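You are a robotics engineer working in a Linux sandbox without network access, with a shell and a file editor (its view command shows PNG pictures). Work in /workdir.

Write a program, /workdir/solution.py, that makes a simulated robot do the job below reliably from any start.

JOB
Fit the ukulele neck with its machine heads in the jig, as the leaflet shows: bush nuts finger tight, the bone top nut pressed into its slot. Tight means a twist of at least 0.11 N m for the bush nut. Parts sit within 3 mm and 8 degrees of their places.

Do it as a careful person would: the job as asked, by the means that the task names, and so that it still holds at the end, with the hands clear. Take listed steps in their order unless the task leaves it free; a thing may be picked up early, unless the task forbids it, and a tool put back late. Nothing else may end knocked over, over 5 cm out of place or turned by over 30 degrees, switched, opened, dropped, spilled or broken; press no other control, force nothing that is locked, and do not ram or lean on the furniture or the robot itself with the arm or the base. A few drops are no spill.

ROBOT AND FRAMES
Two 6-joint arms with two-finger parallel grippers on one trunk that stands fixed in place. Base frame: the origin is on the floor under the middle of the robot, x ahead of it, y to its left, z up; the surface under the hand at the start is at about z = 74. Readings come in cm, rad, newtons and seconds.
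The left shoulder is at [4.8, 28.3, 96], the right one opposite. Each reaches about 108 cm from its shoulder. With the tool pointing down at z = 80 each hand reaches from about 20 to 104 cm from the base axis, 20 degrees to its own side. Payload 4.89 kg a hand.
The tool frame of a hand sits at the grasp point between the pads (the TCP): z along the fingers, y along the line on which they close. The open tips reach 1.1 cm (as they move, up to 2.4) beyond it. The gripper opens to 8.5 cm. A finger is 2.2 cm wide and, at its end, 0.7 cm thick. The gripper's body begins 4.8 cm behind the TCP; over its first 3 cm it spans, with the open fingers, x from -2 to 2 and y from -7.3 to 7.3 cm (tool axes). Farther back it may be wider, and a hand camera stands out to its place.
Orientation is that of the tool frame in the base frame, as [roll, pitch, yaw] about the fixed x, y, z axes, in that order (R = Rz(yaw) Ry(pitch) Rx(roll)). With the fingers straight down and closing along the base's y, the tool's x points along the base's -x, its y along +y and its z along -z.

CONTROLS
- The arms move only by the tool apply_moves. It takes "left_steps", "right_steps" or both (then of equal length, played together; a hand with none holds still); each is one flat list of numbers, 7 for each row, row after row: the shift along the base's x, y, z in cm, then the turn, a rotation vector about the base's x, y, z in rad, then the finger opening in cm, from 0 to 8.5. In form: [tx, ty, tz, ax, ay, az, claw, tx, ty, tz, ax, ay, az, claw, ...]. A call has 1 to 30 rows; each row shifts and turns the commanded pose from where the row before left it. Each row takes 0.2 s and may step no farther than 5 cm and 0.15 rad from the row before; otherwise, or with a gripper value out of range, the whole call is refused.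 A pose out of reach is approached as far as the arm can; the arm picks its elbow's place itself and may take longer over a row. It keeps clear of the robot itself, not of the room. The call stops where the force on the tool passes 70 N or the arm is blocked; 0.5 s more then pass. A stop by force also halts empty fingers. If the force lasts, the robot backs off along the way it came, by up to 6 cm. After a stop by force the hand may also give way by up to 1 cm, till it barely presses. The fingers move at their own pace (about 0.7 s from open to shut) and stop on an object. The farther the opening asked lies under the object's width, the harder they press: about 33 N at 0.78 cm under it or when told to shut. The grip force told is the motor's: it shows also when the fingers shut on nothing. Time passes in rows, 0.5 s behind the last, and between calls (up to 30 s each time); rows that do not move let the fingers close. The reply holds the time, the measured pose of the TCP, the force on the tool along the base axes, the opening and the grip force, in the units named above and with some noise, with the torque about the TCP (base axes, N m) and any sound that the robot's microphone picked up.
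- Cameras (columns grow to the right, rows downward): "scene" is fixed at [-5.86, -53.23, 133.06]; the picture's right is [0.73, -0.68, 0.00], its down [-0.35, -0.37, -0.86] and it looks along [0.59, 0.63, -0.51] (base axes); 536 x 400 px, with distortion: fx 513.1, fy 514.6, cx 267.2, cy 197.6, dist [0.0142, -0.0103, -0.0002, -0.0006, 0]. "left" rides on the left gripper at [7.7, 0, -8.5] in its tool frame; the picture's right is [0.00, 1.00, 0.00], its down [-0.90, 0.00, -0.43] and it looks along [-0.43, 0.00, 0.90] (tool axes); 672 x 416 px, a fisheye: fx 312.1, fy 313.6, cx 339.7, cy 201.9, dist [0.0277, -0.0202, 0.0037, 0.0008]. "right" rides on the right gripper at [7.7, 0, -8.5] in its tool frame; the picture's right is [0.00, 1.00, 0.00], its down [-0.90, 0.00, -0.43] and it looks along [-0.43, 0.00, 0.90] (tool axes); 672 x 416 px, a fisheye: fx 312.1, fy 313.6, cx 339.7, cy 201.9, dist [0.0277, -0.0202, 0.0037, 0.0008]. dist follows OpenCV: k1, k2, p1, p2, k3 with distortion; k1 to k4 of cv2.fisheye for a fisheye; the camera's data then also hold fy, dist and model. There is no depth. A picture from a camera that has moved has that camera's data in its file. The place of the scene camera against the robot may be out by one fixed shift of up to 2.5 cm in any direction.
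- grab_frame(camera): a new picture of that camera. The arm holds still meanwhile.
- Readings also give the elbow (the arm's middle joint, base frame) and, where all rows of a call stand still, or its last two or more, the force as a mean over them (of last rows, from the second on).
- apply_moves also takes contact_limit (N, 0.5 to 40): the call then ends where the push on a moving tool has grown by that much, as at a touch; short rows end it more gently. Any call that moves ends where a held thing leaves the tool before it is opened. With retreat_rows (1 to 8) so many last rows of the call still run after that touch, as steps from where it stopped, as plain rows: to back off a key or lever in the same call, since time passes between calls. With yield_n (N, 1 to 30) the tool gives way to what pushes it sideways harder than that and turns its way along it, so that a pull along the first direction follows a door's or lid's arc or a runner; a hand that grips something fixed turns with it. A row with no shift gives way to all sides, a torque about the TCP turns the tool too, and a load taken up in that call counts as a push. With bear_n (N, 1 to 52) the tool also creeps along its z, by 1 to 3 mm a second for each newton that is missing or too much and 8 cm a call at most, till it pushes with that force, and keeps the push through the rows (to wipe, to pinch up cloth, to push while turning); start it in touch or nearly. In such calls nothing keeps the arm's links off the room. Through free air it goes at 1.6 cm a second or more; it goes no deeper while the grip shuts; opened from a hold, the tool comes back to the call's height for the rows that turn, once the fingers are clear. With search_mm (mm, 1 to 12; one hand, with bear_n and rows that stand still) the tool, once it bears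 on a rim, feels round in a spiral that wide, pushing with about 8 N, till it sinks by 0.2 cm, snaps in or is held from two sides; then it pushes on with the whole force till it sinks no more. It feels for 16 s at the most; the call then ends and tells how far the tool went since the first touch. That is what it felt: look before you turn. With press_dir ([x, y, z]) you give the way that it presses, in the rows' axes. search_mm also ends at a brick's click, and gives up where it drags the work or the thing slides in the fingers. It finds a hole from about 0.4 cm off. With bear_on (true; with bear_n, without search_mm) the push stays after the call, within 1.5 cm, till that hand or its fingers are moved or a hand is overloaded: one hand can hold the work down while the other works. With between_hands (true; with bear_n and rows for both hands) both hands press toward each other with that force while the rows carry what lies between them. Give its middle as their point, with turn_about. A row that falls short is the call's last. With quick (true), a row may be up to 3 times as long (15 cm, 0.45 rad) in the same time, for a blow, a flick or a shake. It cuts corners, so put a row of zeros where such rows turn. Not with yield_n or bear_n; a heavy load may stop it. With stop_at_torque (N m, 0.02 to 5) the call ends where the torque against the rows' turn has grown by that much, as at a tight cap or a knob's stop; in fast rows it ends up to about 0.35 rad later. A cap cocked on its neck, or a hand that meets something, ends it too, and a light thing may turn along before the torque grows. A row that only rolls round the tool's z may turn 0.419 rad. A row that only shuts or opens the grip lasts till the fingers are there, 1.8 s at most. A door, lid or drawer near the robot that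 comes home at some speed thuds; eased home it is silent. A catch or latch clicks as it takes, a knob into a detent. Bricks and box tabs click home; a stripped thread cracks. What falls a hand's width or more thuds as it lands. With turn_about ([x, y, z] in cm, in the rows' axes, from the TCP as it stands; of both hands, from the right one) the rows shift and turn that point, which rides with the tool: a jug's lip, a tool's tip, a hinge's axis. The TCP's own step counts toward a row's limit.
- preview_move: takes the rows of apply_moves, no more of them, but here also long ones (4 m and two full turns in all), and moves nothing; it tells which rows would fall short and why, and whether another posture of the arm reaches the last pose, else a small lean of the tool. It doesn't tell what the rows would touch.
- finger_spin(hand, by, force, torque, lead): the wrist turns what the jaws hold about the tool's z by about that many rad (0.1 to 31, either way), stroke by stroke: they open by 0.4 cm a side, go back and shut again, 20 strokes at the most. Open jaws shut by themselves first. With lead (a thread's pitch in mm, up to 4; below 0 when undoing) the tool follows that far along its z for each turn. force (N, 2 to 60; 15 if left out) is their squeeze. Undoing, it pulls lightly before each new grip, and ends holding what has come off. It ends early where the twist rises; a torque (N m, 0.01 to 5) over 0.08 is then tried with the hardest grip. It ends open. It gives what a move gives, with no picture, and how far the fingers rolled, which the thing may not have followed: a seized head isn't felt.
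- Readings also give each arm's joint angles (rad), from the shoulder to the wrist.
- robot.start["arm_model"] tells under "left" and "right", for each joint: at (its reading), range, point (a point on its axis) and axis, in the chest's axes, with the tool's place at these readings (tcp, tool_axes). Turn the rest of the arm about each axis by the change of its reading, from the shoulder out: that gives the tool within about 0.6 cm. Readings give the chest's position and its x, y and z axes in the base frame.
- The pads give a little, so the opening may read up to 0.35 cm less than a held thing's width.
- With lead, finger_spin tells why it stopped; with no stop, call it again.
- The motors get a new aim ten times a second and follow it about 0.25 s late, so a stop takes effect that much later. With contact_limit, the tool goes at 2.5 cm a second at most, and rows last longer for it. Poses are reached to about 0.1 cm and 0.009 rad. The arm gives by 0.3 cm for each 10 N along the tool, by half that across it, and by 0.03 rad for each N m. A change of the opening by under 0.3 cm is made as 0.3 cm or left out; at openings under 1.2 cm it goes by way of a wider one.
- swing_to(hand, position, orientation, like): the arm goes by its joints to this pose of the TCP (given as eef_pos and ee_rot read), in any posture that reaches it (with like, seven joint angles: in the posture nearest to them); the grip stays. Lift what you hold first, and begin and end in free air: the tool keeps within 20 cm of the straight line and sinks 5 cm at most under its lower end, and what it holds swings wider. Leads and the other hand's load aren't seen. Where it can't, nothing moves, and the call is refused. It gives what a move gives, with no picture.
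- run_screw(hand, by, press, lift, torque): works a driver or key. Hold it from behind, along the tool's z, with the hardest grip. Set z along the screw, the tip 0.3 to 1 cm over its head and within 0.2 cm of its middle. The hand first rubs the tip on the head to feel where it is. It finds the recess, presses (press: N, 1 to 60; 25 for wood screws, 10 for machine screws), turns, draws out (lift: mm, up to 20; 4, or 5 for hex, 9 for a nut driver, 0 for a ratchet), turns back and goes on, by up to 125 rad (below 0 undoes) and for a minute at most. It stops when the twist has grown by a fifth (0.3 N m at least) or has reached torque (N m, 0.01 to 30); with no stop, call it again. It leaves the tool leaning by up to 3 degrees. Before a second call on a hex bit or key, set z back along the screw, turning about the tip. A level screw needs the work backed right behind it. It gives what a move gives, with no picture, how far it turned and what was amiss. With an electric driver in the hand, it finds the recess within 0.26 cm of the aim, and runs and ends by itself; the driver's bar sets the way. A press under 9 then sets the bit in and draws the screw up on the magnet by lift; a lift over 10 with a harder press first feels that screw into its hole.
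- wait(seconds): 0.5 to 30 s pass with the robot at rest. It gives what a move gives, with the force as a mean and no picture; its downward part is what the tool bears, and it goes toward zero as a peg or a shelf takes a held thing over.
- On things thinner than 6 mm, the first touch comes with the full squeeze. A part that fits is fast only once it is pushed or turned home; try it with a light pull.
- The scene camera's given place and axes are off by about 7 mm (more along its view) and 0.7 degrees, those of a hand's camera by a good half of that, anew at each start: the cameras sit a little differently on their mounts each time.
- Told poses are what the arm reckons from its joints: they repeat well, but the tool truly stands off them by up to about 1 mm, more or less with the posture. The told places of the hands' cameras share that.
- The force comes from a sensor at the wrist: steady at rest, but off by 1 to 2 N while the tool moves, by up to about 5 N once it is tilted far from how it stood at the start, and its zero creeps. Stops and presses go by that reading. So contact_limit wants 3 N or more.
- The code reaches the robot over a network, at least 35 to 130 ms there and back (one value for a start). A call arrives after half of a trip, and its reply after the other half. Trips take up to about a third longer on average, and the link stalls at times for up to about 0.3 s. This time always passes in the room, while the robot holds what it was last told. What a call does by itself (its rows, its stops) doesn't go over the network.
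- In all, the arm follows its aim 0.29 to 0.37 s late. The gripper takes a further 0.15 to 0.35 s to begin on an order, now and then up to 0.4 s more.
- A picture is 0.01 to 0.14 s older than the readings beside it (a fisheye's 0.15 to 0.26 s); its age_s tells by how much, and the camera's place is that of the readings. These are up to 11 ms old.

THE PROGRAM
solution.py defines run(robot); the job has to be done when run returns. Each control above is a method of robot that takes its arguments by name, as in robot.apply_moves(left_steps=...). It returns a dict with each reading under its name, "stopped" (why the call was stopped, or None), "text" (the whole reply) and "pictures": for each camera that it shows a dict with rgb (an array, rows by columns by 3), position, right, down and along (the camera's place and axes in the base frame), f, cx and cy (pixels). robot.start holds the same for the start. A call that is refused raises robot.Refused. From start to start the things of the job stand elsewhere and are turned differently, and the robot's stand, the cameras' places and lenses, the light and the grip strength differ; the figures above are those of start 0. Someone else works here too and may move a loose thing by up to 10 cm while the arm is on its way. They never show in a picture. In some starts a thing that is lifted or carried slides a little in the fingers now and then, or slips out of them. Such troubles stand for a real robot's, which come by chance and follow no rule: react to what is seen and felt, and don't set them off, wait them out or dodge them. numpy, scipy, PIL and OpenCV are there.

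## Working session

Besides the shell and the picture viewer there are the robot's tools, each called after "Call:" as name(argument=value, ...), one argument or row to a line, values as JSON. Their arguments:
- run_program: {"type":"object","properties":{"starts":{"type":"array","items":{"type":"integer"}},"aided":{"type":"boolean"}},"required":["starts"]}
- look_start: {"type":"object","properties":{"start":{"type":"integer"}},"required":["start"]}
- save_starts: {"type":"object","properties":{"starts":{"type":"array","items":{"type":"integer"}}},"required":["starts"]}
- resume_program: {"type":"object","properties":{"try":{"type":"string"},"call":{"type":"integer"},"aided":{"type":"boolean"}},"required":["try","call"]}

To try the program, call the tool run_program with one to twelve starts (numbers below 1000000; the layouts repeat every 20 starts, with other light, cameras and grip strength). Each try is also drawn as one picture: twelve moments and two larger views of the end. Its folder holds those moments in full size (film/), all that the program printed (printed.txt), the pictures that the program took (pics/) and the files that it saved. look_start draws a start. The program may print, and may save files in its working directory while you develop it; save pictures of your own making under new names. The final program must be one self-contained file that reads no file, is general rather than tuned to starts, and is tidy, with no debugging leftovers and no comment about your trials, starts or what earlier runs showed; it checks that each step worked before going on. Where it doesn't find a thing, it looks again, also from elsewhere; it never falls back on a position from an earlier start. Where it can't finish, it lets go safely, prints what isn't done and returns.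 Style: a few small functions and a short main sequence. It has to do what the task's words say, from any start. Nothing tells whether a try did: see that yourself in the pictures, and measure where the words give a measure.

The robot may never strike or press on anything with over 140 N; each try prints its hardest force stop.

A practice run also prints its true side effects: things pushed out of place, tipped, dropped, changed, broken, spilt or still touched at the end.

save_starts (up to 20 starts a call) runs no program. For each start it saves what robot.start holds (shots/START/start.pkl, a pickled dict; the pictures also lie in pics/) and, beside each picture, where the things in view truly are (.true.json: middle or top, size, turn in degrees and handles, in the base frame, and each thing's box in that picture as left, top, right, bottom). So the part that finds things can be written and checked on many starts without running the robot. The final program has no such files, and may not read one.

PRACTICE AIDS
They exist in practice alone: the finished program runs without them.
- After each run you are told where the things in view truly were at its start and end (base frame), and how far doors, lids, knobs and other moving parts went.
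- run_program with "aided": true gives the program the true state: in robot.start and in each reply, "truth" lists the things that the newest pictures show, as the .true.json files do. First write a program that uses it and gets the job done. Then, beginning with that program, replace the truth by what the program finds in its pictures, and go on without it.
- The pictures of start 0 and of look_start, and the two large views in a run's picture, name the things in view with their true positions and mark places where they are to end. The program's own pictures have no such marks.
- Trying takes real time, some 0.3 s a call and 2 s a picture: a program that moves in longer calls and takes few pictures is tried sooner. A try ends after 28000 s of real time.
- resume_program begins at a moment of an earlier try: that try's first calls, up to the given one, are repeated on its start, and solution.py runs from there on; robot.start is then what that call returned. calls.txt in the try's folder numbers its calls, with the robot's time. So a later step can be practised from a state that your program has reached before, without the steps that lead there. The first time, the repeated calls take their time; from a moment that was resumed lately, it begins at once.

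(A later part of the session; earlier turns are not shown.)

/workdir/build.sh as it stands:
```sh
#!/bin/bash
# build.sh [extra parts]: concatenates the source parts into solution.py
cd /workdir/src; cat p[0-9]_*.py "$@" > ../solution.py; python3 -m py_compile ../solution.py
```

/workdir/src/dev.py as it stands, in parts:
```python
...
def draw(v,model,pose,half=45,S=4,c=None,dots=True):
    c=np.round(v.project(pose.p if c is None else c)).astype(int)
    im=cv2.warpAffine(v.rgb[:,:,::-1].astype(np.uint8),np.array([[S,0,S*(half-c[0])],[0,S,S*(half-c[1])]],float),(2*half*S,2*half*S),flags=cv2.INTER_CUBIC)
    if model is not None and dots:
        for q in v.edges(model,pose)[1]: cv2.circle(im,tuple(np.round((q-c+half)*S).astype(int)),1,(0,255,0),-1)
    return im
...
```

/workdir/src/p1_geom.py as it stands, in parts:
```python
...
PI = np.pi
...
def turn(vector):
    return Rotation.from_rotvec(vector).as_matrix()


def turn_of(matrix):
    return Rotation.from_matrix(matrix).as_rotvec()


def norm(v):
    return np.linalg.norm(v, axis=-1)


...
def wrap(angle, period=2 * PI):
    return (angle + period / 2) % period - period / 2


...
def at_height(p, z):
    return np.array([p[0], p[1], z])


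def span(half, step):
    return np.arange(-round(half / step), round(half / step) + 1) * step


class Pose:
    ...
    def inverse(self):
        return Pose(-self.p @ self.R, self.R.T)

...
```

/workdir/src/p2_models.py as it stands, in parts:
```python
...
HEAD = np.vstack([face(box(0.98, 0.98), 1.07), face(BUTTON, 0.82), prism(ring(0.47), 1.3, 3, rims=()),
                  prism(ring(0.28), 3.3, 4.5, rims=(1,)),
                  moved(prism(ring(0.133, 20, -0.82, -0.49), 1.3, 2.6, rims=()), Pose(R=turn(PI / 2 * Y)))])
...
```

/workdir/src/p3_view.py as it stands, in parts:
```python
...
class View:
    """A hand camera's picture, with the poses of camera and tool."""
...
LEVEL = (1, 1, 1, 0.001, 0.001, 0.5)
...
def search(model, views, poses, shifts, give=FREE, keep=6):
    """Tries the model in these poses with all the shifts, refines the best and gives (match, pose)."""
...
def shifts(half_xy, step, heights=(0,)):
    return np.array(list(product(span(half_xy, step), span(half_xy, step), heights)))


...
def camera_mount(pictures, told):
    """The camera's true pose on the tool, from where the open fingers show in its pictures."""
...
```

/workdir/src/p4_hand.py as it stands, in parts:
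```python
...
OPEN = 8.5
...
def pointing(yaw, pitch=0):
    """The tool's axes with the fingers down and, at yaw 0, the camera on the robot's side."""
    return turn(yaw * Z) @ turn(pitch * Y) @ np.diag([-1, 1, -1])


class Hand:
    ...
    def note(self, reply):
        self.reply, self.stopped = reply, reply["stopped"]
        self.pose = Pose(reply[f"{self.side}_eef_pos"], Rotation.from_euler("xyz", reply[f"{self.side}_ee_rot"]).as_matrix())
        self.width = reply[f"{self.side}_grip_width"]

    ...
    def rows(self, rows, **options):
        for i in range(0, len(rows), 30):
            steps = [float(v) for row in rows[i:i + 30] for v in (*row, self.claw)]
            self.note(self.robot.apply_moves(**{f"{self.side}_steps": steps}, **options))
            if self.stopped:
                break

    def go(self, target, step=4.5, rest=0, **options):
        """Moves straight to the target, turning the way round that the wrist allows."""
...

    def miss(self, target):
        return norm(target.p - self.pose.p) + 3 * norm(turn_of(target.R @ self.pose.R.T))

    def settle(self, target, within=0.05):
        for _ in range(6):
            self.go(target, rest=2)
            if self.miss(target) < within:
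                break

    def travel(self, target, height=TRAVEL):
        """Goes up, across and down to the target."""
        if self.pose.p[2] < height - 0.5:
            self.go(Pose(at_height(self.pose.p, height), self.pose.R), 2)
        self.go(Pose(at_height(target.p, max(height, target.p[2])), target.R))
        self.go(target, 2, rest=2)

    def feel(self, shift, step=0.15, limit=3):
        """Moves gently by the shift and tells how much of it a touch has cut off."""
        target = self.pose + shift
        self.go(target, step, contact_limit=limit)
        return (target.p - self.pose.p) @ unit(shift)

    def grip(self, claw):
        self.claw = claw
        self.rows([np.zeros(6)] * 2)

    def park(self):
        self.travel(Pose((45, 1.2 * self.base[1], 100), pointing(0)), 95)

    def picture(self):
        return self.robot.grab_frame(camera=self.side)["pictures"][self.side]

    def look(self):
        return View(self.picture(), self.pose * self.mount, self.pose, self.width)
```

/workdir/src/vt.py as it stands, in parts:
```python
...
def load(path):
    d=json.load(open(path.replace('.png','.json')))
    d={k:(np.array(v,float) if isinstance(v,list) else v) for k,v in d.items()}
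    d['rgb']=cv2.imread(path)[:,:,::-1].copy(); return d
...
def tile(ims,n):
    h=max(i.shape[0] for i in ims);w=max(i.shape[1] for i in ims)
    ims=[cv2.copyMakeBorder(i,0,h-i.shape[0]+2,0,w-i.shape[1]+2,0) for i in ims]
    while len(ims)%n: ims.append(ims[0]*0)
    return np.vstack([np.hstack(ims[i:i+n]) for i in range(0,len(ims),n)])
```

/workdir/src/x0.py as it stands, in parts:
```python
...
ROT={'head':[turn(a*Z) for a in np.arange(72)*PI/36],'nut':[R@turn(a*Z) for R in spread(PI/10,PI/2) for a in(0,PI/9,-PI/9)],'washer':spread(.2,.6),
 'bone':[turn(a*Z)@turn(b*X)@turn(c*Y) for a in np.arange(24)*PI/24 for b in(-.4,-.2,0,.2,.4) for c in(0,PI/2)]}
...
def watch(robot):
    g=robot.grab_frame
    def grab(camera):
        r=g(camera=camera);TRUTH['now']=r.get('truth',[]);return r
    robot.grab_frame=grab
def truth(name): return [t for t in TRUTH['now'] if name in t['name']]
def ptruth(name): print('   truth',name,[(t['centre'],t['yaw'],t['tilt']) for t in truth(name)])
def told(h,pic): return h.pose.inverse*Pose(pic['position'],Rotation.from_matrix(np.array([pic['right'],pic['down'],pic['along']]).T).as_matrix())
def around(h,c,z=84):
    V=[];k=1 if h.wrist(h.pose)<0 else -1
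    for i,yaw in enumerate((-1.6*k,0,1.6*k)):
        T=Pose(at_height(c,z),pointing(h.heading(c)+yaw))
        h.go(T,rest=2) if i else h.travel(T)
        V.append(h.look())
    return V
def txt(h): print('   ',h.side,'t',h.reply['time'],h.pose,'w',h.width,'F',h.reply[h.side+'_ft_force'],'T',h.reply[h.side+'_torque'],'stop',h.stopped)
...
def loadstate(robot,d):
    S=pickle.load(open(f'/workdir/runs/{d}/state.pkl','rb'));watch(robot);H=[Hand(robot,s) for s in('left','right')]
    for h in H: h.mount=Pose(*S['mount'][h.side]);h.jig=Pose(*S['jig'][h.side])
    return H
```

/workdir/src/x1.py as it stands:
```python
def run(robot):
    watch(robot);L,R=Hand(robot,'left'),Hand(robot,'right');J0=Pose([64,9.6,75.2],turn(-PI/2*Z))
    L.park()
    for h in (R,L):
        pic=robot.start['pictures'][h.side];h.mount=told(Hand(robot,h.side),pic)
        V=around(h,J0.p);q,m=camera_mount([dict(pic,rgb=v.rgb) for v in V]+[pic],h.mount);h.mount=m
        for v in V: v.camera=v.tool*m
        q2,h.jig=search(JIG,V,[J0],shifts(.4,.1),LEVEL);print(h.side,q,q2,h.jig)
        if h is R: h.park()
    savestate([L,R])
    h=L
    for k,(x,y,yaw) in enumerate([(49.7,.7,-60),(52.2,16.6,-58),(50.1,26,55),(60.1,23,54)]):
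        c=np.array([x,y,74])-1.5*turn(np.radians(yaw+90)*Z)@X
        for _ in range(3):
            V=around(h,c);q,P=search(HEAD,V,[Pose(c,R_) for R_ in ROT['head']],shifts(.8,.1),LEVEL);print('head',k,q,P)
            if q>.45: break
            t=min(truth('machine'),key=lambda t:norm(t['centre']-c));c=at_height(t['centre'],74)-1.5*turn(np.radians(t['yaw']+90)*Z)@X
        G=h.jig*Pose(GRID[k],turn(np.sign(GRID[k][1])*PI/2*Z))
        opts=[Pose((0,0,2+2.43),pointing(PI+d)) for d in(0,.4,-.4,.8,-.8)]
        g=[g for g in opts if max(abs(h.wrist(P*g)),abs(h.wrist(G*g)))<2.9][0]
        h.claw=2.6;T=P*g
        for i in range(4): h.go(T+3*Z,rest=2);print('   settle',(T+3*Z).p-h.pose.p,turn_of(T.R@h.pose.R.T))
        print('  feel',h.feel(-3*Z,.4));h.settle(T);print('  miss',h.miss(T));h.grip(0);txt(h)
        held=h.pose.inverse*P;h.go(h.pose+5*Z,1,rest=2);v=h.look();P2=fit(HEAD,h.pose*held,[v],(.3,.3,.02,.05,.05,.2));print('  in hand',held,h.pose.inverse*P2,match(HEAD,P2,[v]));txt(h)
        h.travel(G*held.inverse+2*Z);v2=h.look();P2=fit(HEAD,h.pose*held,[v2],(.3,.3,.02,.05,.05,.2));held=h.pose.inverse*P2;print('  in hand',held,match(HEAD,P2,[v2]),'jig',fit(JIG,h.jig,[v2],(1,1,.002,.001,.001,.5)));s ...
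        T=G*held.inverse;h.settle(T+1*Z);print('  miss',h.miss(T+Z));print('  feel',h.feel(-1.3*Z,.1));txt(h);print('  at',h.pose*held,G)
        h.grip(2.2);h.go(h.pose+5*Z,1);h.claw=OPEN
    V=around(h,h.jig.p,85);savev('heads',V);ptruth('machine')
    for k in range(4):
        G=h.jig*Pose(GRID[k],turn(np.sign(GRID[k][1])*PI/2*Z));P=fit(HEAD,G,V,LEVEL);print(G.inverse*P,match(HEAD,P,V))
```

```bash
cd /workdir && cat >> src/dev.py <<'E'
def loadv(f): return [View(d,Pose(*d['cam']),Pose(*d['tool']),d['width']) for d in pickle.load(open(f,'rb'))]
E
cat > src/t4.py <<'E'
from dev import *
ims=[]
H=[[-.04,.04,4.39],[.01,.01,4.41],[-.03,-.08,4.36],[-.05,-.06,4.36]]
for j in (0,1):
  for k in range(4):
    v=loadv(f'runs/007_start0/inhand{k}.pkl')[j];P=v.tool*Pose([H[k][0],0,H[k][2]],np.diag([1,-1,-1]))
    ims.append(draw(v,HEAD,P,55,3,P([1.2,0,1.2])))
cv2.imwrite('v/a.png',tile(ims,4))
E
python3 src/t4.py
```

```text
(no output)
```

View /workdir/v/a.png

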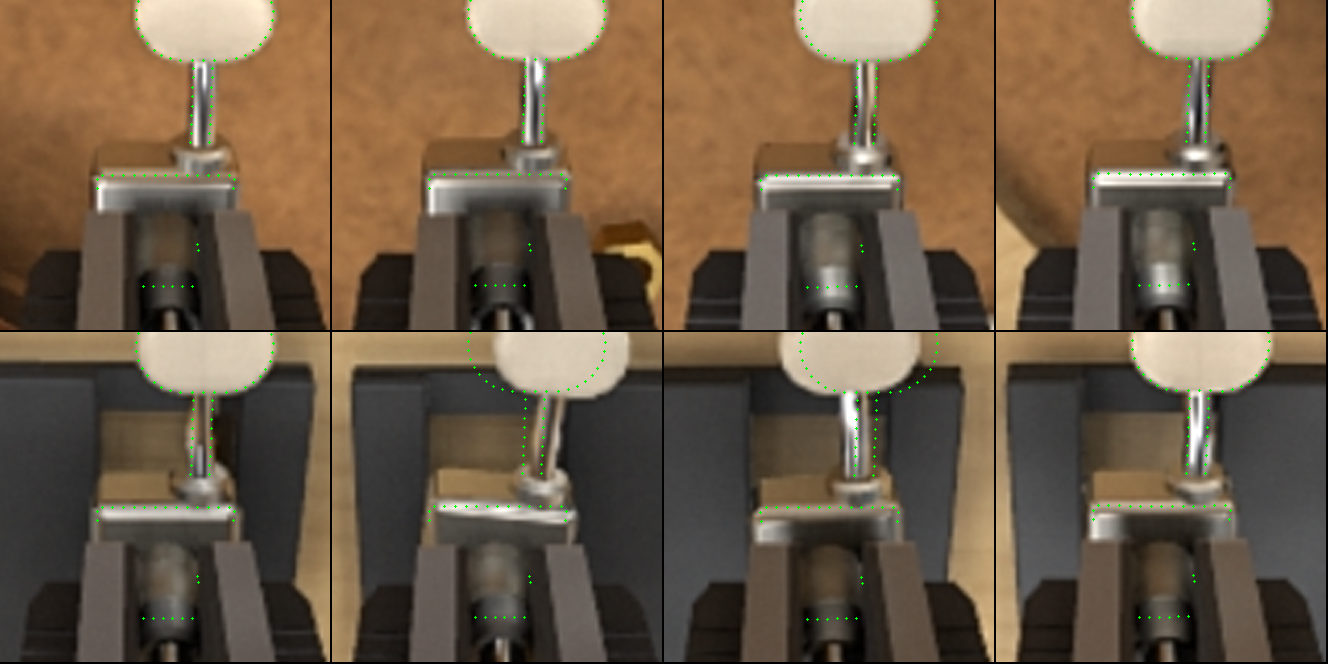

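```bash
cd /workdir && python3 - <<'E'
s=open('src/p4_hand.py').read()
a=s.index("    def miss(");b=s.index("    def travel(")
s=s[:a]+'''    def settle(self, target, within=0.04):
        """Moves to the target and corrects until the tool stands over it closely."""
        self.go(target, 1, rest=2)
        for _ in range(8):
            askew = norm(turn_of(target.R @ self.pose.R.T)) > 0.011
            if norm((target.p - self.pose.p)[:2]) < within and not askew:
                break
            self.go(Pose(self.pose.p + 0.7 * (target.p - self.pose.p), target.R if askew else self.pose.R), rest=1)

'''+s[b:]
s+='''    def look_inside(self):
        """A view in the tool's frame."""
        return View(self.picture(), self.mount, Pose(), self.width)


'''
s=s.replace("self.width)\n\n\n    def look_inside","self.width)\n\n    def look_inside")
open('src/p4_hand.py','w').write(s)
s=open('src/x1.py').read()
a=s.index("        h.claw=2.6");b=s.index("    V=around(h,h.jig.p,85)")
s=s[:a]+'''        h.claw=2.6;T=P*g
        h.go(T+3*Z);h.settle(T+3*Z,.08);h.feel(-3*Z,.4);h.grip(0)
        held=h.pose.inverse*P;held.p[1]=0
        h.travel(G*held.inverse+2*Z);v=h.look_inside();q,held2=search(HEAD,[v],[held*Pose(R=turn(a*Z)) for a in span(.3,.05)],shifts(0,1),(.1,.002,.002,.001,.001,.3));print('  in hand',held,held2,q);held=held2
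        T=G*held.inverse;h.settle(T+1*Z);print('  miss',(T+Z).p-h.pose.p);print('  feel',h.feel(-1.3*Z,.1),G.inverse*h.pose*held)
        h.grip(2.2);h.go(h.pose+5*Z,1);h.claw=OPEN
'''+s[b:]+'''    h.park()
'''
open('src/x1.py','w').write(s)
E
./build.sh x0.py x1.py
```

```text
(no output)
```

Call:
run_program(
  starts=[0],
  aided=true,
)

```text
start 0: the program ran to its end; ended at 219 s after 130 calls; force stops 0; side effects: none; picture: runs/009_start0/film.png
truly, at the start (base frame, cm): ukulele neck middle [41.0, -5.2, 76.7], turned -90.0 degrees; machine head middle [60.1, 23.0, 76.3], turned 54.0 degrees; bush washer middle [53.3, -7.5, 75.7], turned -90.0 degrees; machine head middle [52.2, 16.6, 76.3], turned -58.0 degrees; bush washer middle [53.3, -11.7, 75.7], turned -90.0 degrees; machine head middle [50.1, 26.0, 76.3], turned 55.0 degrees; bush washer middle [53.3, -15.9, 75.7], turned -90.0 degrees; machine head middle [49.7, 0.7, 76.3], turned -60.0 degrees; bush washer middle [53.3, -20.1, 75.7], turned -90.0 degrees; bush nut middle [34.4, -1.8, 74.4], turned -151.0 degrees; bush nut middle [35.4, 2.8, 74.4], turned -4.0 degrees; bush nut middle [48.7, 11.0, 74.4], turned -80.0 degrees; bush nut middle [52.0, -4.2, 74.9], turned -76.0 degrees; bone top nut middle [57.0, -30.0, 74.5], turned -153.0 degrees; address label middle [58.8, 34.0, 81.5], turned -90.0 degrees; label feeder middle [63.1, 34.0, 77.7], turned -90.0 degrees
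truly, at the end (base frame, cm): ukulele neck middle [41.0, -5.2, 76.7], turned -90.0 degrees; machine head middle [62.6, 22.2, 76.3], turned 6.0 degrees; bush washer middle [53.3, -7.5, 75.7], turned -90.0 degrees; machine head middle [60.5, 7.2, 77.5], turned 90.0 degrees; bush washer middle [53.3, -11.7, 75.7], turned -90.0 degrees; machine head middle [67.5, 6.8, 77.5], turned -90.0 degrees; bush washer middle [53.3, -15.9, 75.7], turned -90.0 degrees; machine head middle [44.2, 3.5, 74.8], turned -72.0 degrees; bush washer middle [53.3, -20.1, 75.7], turned -90.0 degrees; bush nut middle [34.4, -1.8, 74.4], turned -151.0 degrees; bush nut middle [35.4, 2.8, 74.4], turned -4.0 degrees; bush nut middle [48.7, 11.0, 74.4], turned -80.0 degrees; bush nut middle [45.4, -2.7, 74.4], turned -49.0 degrees; bone top nut middle [57.0, -30.0, 74.5], turned -153.0 degrees; new board middle [52.5, -50.0, 75.2], turned -90.0 degrees; blue mailer right front ear middle [40.3, 51.3, 74.1], turned to -0.0 degrees (shut 90.0, open 0.0)
truly, parts that move: blue mailer right outer wall turns from 90 (shut) to 0 (open) degrees: -0 at the start, -0 to -0 on the way, -0 at the end; blue mailer right wall top turns from 90 (shut) to 0 (open) degrees: -0 at the start, -0 to -0 on the way, -0 at the end; blue mailer right front ear turns from 90 (shut) to 0 (open) degrees: -0 at the start, -0 to -0 on the way, -0 at the end; blue mailer right inner wall turns from 90 (shut) to 0 (open) degrees: -0 at the start, -0 to -0 on the way, -0 at the end
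right 0.8762799795013223 0.7891914778630401 <[63.99  9.61 75.22] yaw -89.9 tilt 0.0>
left 0.8875341644076955 0.8028978305765528 <[63.99  9.6  75.26] yaw -89.9 tilt 0.0>
head 0 0.6897584031237626 <[48.39  0.14 73.92] yaw 30.0 tilt 0.0>
  in hand <[-0.03  0.    4.33] yaw -0.2 tilt 179.5> <[0.13 0.   4.33] yaw 7.1 tilt 179.5> 0.1529370423491814
  miss [-0.008  0.027  0.061]
  feel 0.059999999999956116 <[-0.01  0.04 -0.3 ] yaw -0.3 tilt 0.1>
head 1 0.6752698852013328 <[50.85 16.05 73.95] yaw 31.6 tilt 0.0>
  in hand <[-0.    0.    4.42] yaw -0.3 tilt 179.8> <[0.   0.   4.42] yaw -0.1 tilt 179.8> 0.5759021059941348
  miss [-0.019 -0.042  0.027]
  feel 0.22999999999981283 <[ 0.02 -0.02 -0.1 ] yaw -0.2 tilt 0.2>
head 2 0.7075481231698962 <[51.11 25.05 73.99] yaw 145.3 tilt 0.0>
  in hand <[0.03 0.   4.4 ] yaw -0.3 tilt 179.9> <[ 0.06 -0.    4.4 ] yaw -4.0 tilt 179.9> 0.4597253337045082
  miss [-0.013 -0.051 -0.023]
  feel 0.19999999999983478 <[ 0.06 -0.06 -0.08] yaw -0.1 tilt 0.4>
head 3 0.6799986789033459 <[61.18 22.06 73.93] yaw 144.3 tilt 0.0>
  in hand <[0.01 0.   4.41] yaw 0.2 tilt 179.8> <[0.12 0.   4.41] yaw 6.2 tilt 179.8> 0.12521523435551157
  miss [ 0.011 -0.03  -0.024]
  feel 0.03999999999997548 <[-0.03 -0.02 -0.24] yaw -0.2 tilt 0.5>
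   truth machine [([62.6, 22.2, 76.3], 6.0, 0), ([60.5, 7.2, 77.5], 90.0, 0), ([67.5, 6.8, 77.5], -90.0, 0), ([44.2, 3.5, 74.8], -72.0, 105)]
<[-0.03 -0.13 -0.31] yaw 0.5 tilt 0.0> 0.2131729791101293
<[ 0.   -0.05 -0.08] yaw 0.7 tilt 0.0> 0.6426325468967932
<[-0.04 -0.07 -0.07] yaw 0.2 tilt 0.0> 0.6079493051462252
<[-0.03  0.13 -0.31] yaw -0.1 tilt 0.0> 0.1976222277277058
```

```bash
cd /workdir && ls runs/009_start0/pics | grep png | tr '\n' ' '; python3 - <<'E'
import sys;sys.path.insert(0,'/workdir/src')
from dev import *
fs=sorted(f for f in glob.glob('runs/009_start0/pics/*.png') if '/000_' not in f)
ims=[cv2.resize(cv2.imread(fs[i]),None,fx=.66,fy=.66) for i in (6,8,9,10,18,20,21,22,23)]
cv2.imwrite('v/a.png',tile(ims,3))
E
sed -n 20,50p runs/009_start0/calls.txt | awk '{printf "%s:%s:%s ",$1,$2,substr($4,1,1)}'
```

```text
000_left.png 000_right.png 000_scene.png 006_right.png 009_right.png 011_right.png 020_left.png 022_left.png 025_left.png 029_left.png 032_left.png 034_left.png 045_left.png 055_left.png 058_left.png 060_left.png 071_left.png 090_left.png 093_left.png 095_left.png 105_left.png 123_left.png 126_left.png 128_left.png 137_left.png 151_left.png 153_left.png 156_left.png 20:38.2:a 21:39.9:a 22:41.3:a 23:41.4:g 24:44.8:a 25:44.9:g 26:48.4:a 27:48.4:g 28:50.3:a 29:51.6:a 30:53.8:a 31:55.5:a 32:57.1:a 33:59.5:a 34:62.5:a 35:62.6:g 36:64.1:a 37:67.3:a 38:68.7:a 39:70.6:a 40:72.2:a 41:74.2:a 42:75.9:a 43:76.0:g 44:79.4:a 45:79.5:g 46:82.9:a 47:83.0:g 48:85.3:a 49:86.5:a 50:88.8:a 
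```

View /workdir/v/a.png

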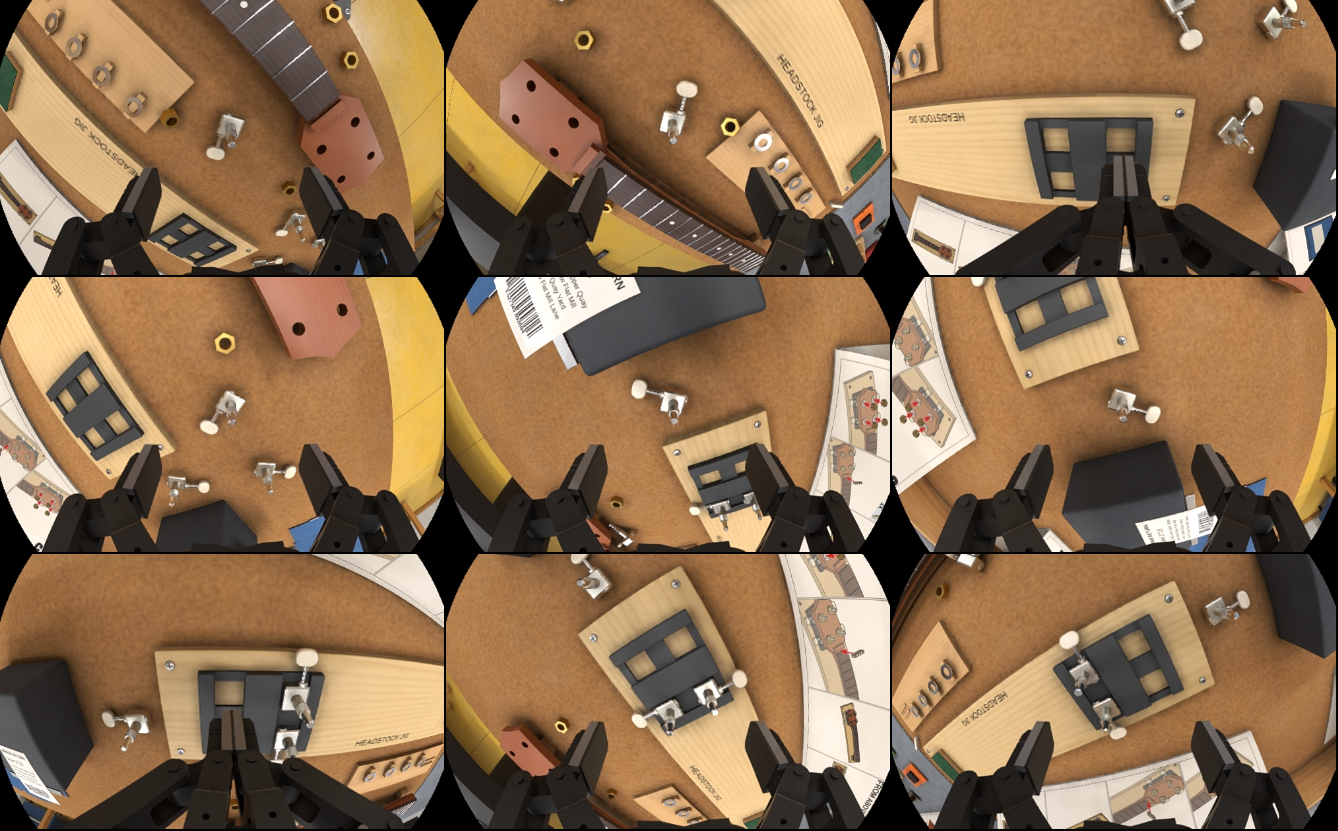

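View /workdir/runs/009_start0/film.png

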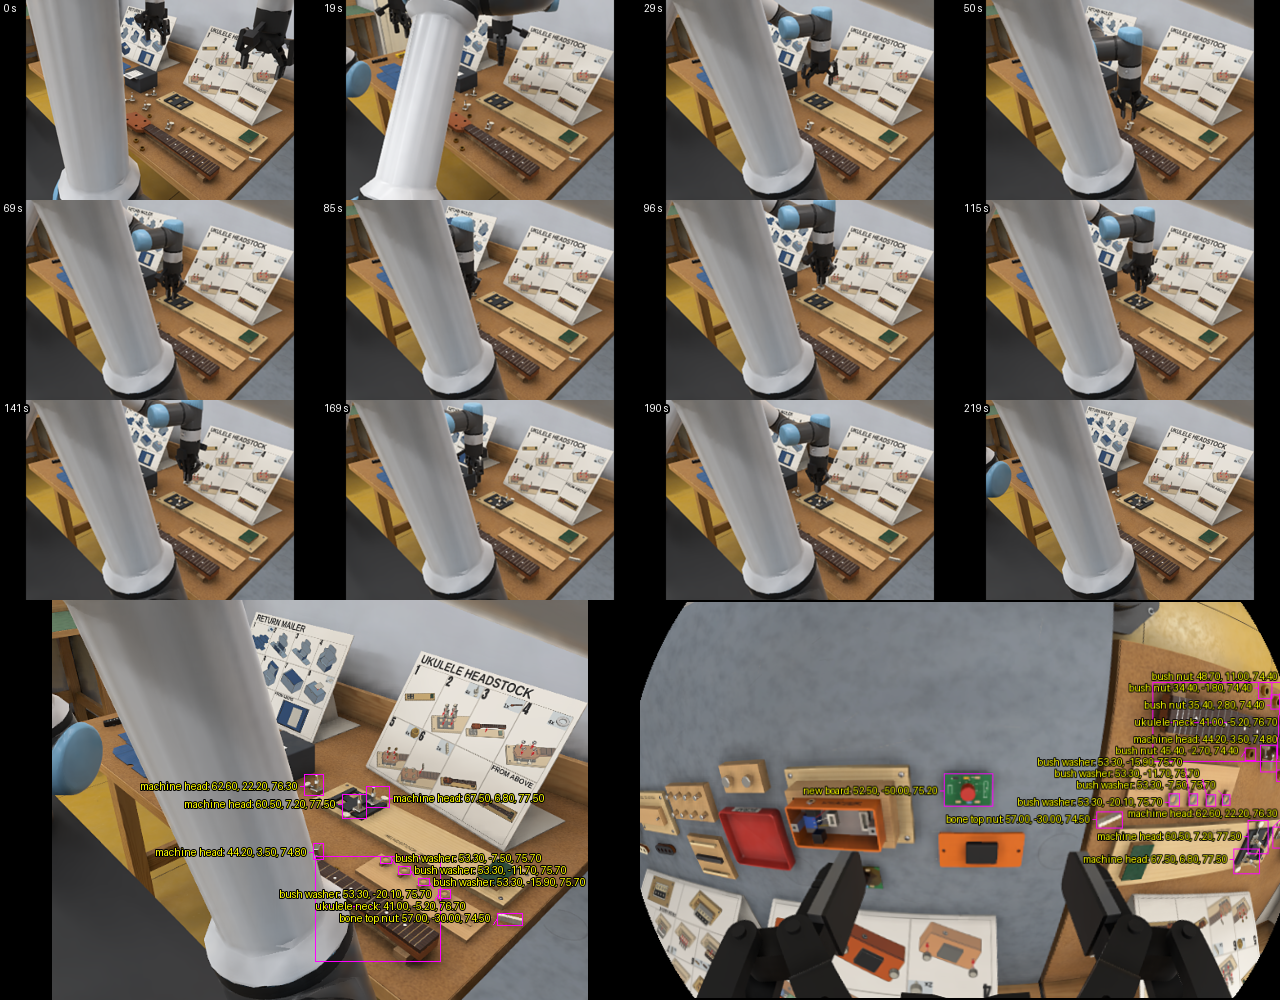

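```bash
cd /workdir && cat > src/x2.py <<'E'
def run(robot):
    L,R=loadstate(robot,'009_start0');h=L;h.claw=0
    print(robot.start['stopped'],h.width,robot.start['left_gripper_force'],h.pose)
    h.look();ptruth('machine');ptruth('bush nut')
    h.go(Pose(at_height(h.pose.p,88),h.pose.R),2);txt(h);h.look();ptruth('machine')
    h.go(Pose([61.9,12.2,88],pointing(0)));txt(h);h.look();ptruth('machine')
E
./build.sh x0.py x2.py
```

```text
(no output)
```

Call:
resume_program(
  try="009_start0",
  call=31,
  aided=true,
)

```text
start 0: the program ran to its end; ended at 60 s after 5 calls; force stops 0; side effects: none; picture: runs/010_start0/film.png
truly, at the start (base frame, cm): ukulele neck middle [41.0, -5.2, 76.7], turned -90.0 degrees; machine head middle [60.1, 23.0, 76.3], turned 54.0 degrees; bush washer middle [53.3, -7.5, 75.7], turned -90.0 degrees; machine head middle [52.2, 16.6, 76.3], turned -58.0 degrees; bush washer middle [53.3, -11.7, 75.7], turned -90.0 degrees; machine head middle [50.1, 26.0, 76.3], turned 55.0 degrees; bush washer middle [53.3, -15.9, 75.7], turned -90.0 degrees; machine head middle [49.7, 0.7, 76.3], turned -60.0 degrees; bush washer middle [53.3, -20.1, 75.7], turned -90.0 degrees; bush nut middle [34.4, -1.8, 74.4], turned -151.0 degrees; bush nut middle [35.4, 2.8, 74.4], turned -4.0 degrees; bush nut middle [48.7, 11.0, 74.4], turned -80.0 degrees; bush nut middle [52.0, -4.2, 74.9], turned -76.0 degrees; bone top nut middle [57.0, -30.0, 74.5], turned -153.0 degrees; address label middle [58.8, 34.0, 81.5], turned -90.0 degrees; label feeder middle [63.1, 34.0, 77.7], turned -90.0 degrees
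truly, at the end (base frame, cm): ukulele neck middle [41.0, -5.2, 76.7], turned -90.0 degrees; machine head middle [60.1, 23.0, 76.3], turned 54.0 degrees; bush washer middle [53.3, -7.5, 75.7], turned -90.0 degrees; machine head middle [52.2, 16.6, 76.3], turned -58.0 degrees; bush washer middle [53.3, -11.7, 75.7], turned -90.0 degrees; machine head middle [50.1, 26.0, 76.3], turned 55.0 degrees; bush washer middle [53.3, -15.9, 75.7], turned -90.0 degrees; machine head middle [49.0, 2.0, 76.3], turned 132.0 degrees; bush washer middle [53.3, -20.1, 75.7], turned -90.0 degrees; bush nut middle [34.4, -1.8, 74.4], turned -151.0 degrees; bush nut middle [35.4, 2.8, 74.4], turned -4.0 degrees; bush nut middle [48.7, 11.0, 74.4], turned -80.0 degrees; bush nut middle [45.4, -2.7, 74.4], turned -49.0 degrees; bone top nut middle [57.0, -30.0, 74.5], turned -153.0 degrees; neck stand middle [41.0, -6.8, 74.8], turned -90.0 degrees; new board middle [52.5, -50.0, 75.2], turned -90.0 degrees
truly, parts that move: blue mailer right outer wall turns from 90 (shut) to 0 (open) degrees: -0 at the start, -0 to -0 on the way, -0 at the end; blue mailer right wall top turns from 90 (shut) to 0 (open) degrees: -0 at the start, -0 to -0 on the way, -0 at the end
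None 0.96 33.4 <[48.41  0.12 78.26] yaw 29.8 tilt 179.5>
   truth machine [([60.1, 23.0, 76.3], 54.0, 0), ([52.2, 16.6, 76.3], -58.0, 0), ([50.1, 26.0, 76.3], 55.0, 0), ([49.7, 0.7, 76.3], -60.0, 1)]
   truth bush nut [([34.4, -1.8, 74.4], -151.0, 0), ([35.4, 2.8, 74.4], -4.0, 0), ([48.7, 11.0, 74.4], -80.0, 0), ([45.4, -2.7, 74.4], -49.0, 0)]
    left t 57.3 <[48.36  0.15 87.99] yaw 29.8 tilt 179.5> w 0.96 F [-0.2, 0.0, -0.9] T [0.0, -0.02, 0.0] stop None
   truth machine [([60.1, 23.0, 76.3], 54.0, 0), ([52.2, 16.6, 76.3], -58.0, 0), ([50.1, 26.0, 76.3], 55.0, 0), ([49.7, 0.7, 86.0], -60.0, 0)]
    left t 59.8 <[55.19  6.17 88.08] yaw 105.5 tilt 179.7> w 0.0 F [0.7, 0.2, 0.6] T [-0.05, 0.1, 0.0] stop stopped in row 10 (left hand): the held thing left the tool; the commanded pose is now the measured one
   truth machine [([60.1, 23.0, 76.3], 54.0, 0), ([52.2, 16.6, 76.3], -58.0, 0), ([50.1, 26.0, 76.3], 55.0, 0), ([49.0, 2.0, 76.4], 133.0, 3)]
```

```bash
cd /workdir && cat > src/x2.py <<'E'
def run(robot):
    L,R=loadstate(robot,'009_start0');h=L;h.claw=0
    def rel():
        h.look();t=max(truth('machine'),key=lambda t:t['centre'][2]);print(h.reply['time'],h.width,h.reply['left_gripper_force'],h.pose.inverse(t['centre']),round(t['yaw']+90-np.degrees(h.pose.yaw)),t['tilt'],h.stopped)
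    rel();h.note(robot.wait(seconds=4));rel()
    for k in range(4): h.rows([np.r_[.3,.3,0,0,0,0]]*8);rel()
    for k in range(3): h.rows([np.r_[0,0,0,0,0,.03]]*10);rel()
    for k in range(3): h.rows([np.r_[0,0,0,0,0,.14]]*5);rel()
E
./build.sh x0.py x2.py
```

```text
(no output)
```

Call:
resume_program(
  try="009_start0",
  call=32,
  aided=true,
)

```text
start 0: the program ran to its end; ended at 85 s after 23 calls; force stops 0; side effects: uke head3 is still touched; picture: runs/011_start0/film.png
truly, at the start (base frame, cm): ukulele neck middle [41.0, -5.2, 76.7], turned -90.0 degrees; machine head middle [60.1, 23.0, 76.3], turned 54.0 degrees; bush washer middle [53.3, -7.5, 75.7], turned -90.0 degrees; machine head middle [52.2, 16.6, 76.3], turned -58.0 degrees; bush washer middle [53.3, -11.7, 75.7], turned -90.0 degrees; machine head middle [50.1, 26.0, 76.3], turned 55.0 degrees; bush washer middle [53.3, -15.9, 75.7], turned -90.0 degrees; machine head middle [49.7, 0.7, 76.3], turned -60.0 degrees; bush washer middle [53.3, -20.1, 75.7], turned -90.0 degrees; bush nut middle [34.4, -1.8, 74.4], turned -151.0 degrees; bush nut middle [35.4, 2.8, 74.4], turned -4.0 degrees; bush nut middle [48.7, 11.0, 74.4], turned -80.0 degrees; bush nut middle [52.0, -4.2, 74.9], turned -76.0 degrees; bone top nut middle [57.0, -30.0, 74.5], turned -153.0 degrees; address label middle [58.8, 34.0, 81.5], turned -90.0 degrees; label feeder middle [63.1, 34.0, 77.7], turned -90.0 degrees
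truly, at the end (base frame, cm): ukulele neck middle [41.0, -5.2, 76.7], turned -90.0 degrees; machine head middle [60.1, 23.0, 76.3], turned 54.0 degrees; bush washer middle [53.3, -7.5, 75.7], turned -90.0 degrees; machine head middle [52.2, 16.6, 76.3], turned -58.0 degrees; bush washer middle [53.3, -11.7, 75.7], turned -90.0 degrees; machine head middle [50.1, 26.0, 76.3], turned 55.0 degrees; bush washer middle [53.3, -15.9, 75.7], turned -90.0 degrees; machine head middle [56.6, 9.4, 86.0], turned 112.0 degrees; bush washer middle [53.3, -20.1, 75.7], turned -90.0 degrees; bush nut middle [34.4, -1.8, 74.4], turned -151.0 degrees; bush nut middle [35.4, 2.8, 74.4], turned -4.0 degrees; bush nut middle [48.7, 11.0, 74.4], turned -80.0 degrees; bush nut middle [45.4, -2.7, 74.4], turned -49.0 degrees; bone top nut middle [57.0, -30.0, 74.5], turned -153.0 degrees; address label middle [58.8, 34.0, 81.5], turned -90.0 degrees; new board middle [52.5, -50.0, 75.2], turned -90.0 degrees
57.1 0.96 33.0 [1.413 0.194 2.023] 0 0 None
61.8 0.96 33.1 [1.41  0.18  2.003] 0 0 None
64.2 0.96 32.1 [1.427 0.19  2.003] 0 0 None
66.5 0.96 33.3 [1.406 0.167 1.983] 0 0 None
68.8 0.96 32.7 [1.446 0.178 1.943] 0 0 None
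71.1 0.96 33.4 [1.431 0.204 1.933] 0 0 None
73.8 0.96 33.2 [1.349 0.174 1.973] 0 1 None
76.5 0.96 33.0 [1.376 0.171 1.942] 1 0 None
79.3 0.96 32.9 [1.394 0.141 1.983] 1 1 None
81.0 0.96 33.0 [1.358 0.192 1.932] 1 1 None
82.7 0.96 32.2 [1.359 0.139 2.003] 0 1 None
84.4 0.96 32.9 [1.378 0.204 1.983] 360 1 None
```

```bash
cd /workdir && cat > src/x2.py <<'E'
def run(robot):
    L,R=loadstate(robot,'009_start0');h=L;h.claw=0
    def rel():
        h.look();t=max(truth('machine'),key=lambda t:t['centre'][2]);print(h.reply['time'],h.width,h.reply['left_gripper_force'],h.pose.inverse(t['centre']),round(t['yaw']+90-np.degrees(h.pose.yaw)),t['tilt'],h.stopped)
    for s in (1,-1): h.rows([np.r_[3*s,3*s,0,0,0,0]]*4);rel()
    for s in (1,-1): h.rows([np.r_[0,0,0,0,0,.14*s]]*17);rel()
    for s in (1,-1,1,-1): h.rows([np.r_[.7*s,.7*s,0,0,0,.14*s]]*17);rel()
E
./build.sh x0.py x2.py
```

```text
(no output)
```

Call:
resume_program(
  try="009_start0",
  call=32,
  aided=true,
)

```text
start 0: the program ran to its end; ended at 84 s after 16 calls; force stops 0; side effects: none; picture: runs/012_start0/film.png
truly, at the start (base frame, cm): ukulele neck middle [41.0, -5.2, 76.7], turned -90.0 degrees; machine head middle [60.1, 23.0, 76.3], turned 54.0 degrees; bush washer middle [53.3, -7.5, 75.7], turned -90.0 degrees; machine head middle [52.2, 16.6, 76.3], turned -58.0 degrees; bush washer middle [53.3, -11.7, 75.7], turned -90.0 degrees; machine head middle [50.1, 26.0, 76.3], turned 55.0 degrees; bush washer middle [53.3, -15.9, 75.7], turned -90.0 degrees; machine head middle [49.7, 0.7, 76.3], turned -60.0 degrees; bush washer middle [53.3, -20.1, 75.7], turned -90.0 degrees; bush nut middle [34.4, -1.8, 74.4], turned -151.0 degrees; bush nut middle [35.4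, 2.8, 74.4], turned -4.0 degrees; bush nut middle [48.7, 11.0, 74.4], turned -80.0 degrees; bush nut middle [52.0, -4.2, 74.9], turned -76.0 degrees; bone top nut middle [57.0, -30.0, 74.5], turned -153.0 degrees; address label middle [58.8, 34.0, 81.5], turned -90.0 degrees; label feeder middle [63.1, 34.0, 77.7], turned -90.0 degrees
truly, at the end (base frame, cm): ukulele neck middle [41.0, -5.2, 76.7], turned -90.0 degrees; machine head middle [60.1, 23.0, 76.3], turned 54.0 degrees; bush washer middle [53.3, -7.5, 75.7], turned -90.0 degrees; machine head middle [52.2, 16.6, 76.3], turned -58.0 degrees; bush washer middle [53.3, -11.7, 75.7], turned -90.0 degrees; machine head middle [50.1, 26.0, 76.3], turned 55.0 degrees; bush washer middle [53.3, -15.9, 75.7], turned -90.0 degrees; machine head middle [50.6, 4.6, 75.3], turned -107.0 degrees; bush washer middle [53.3, -20.1, 75.7], turned -90.0 degrees; bush nut middle [34.4, -1.8, 74.4], turned -151.0 degrees; bush nut middle [35.4, 2.8, 74.4], turned -4.0 degrees; bush nut middle [48.7, 11.0, 74.4], turned -80.0 degrees; bush nut middle [45.4, -2.7, 74.4], turned -49.0 degrees; bone top nut middle [57.0, -30.0, 74.5], turned -153.0 degrees; neck stand middle [41.0, -6.8, 74.8], turned -90.0 degrees; fittings board middle [51.5, -16.5, 74.8], turned -90.0 degrees
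58.5 0.96 32.7 [1.372 0.133 1.93 ] 0 0 None
60.1 0.96 32.1 [1.403 0.202 2.018] 0 1 None
64.3 0.96 33.3 [1.383 0.166 1.98 ] 0 1 None
68.4 0.96 32.7 [1.407 0.127 2.017] 1 0 None
72.0 0.0 26.5 [ 5.284 11.411 11.672] -5 0 stopped in row 15 (left hand): the held thing left the tool; the commanded pose is now the measured one
76.1 0.0 26.8 [ 18.017 -21.004  11.892] 132 0 None
80.2 0.0 26.4 [ 5.284 11.424 11.635] -5 0 None
84.3 0.0 26.7 [ 18.154 -21.062  11.732] 132 0 None
```

```bash
cd /workdir && cat > src/x2.py <<'E'
def run(robot):
    watch(robot);h,R=Hand(robot,'left'),Hand(robot,'right');pic=robot.start['pictures']['left'];q,h.mount=camera_mount([pic],told(h,pic));R.park()
    c=np.array([48.4,.15,74])
    for _ in range(3):
        V=around(h,c);q,P=search(HEAD,V,[Pose(c,R_) for R_ in ROT['head']],shifts(.8,.1),LEVEL)
        if q>.45: break
        t=min(truth('machine'),key=lambda t:norm(t['centre']-c));c=at_height(t['centre'],74)-1.5*turn(np.radians(t['yaw']+90)*Z)@X
    T=Pose(P.p+4.43*Z,pointing(P.yaw+PI));h.claw=2.6;h.go(T+3*Z);h.settle(T+3*Z,.08);h.feel(-3*Z,.4);h.grip(0);h.go(h.pose+9*Z,2)
    def rel():
        h.look();t=max(truth('machine'),key=lambda t:t['centre'][2]);print(h.reply['time'],h.width,h.pose.inverse(t['centre']).round(1),round(np.degrees(wrap(np.radians(t['yaw']+90)-h.pose.yaw))),t['tilt'],(h.stopped or '')[:20])
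    for s in (1,-1)*4:
        h.rows([np.r_[.7*s,.7*s,0,0,0,.14*s]]*17);rel()
        if h.width<.3: break
E
./build.sh x0.py x2.py
```

```text
(no output)
```

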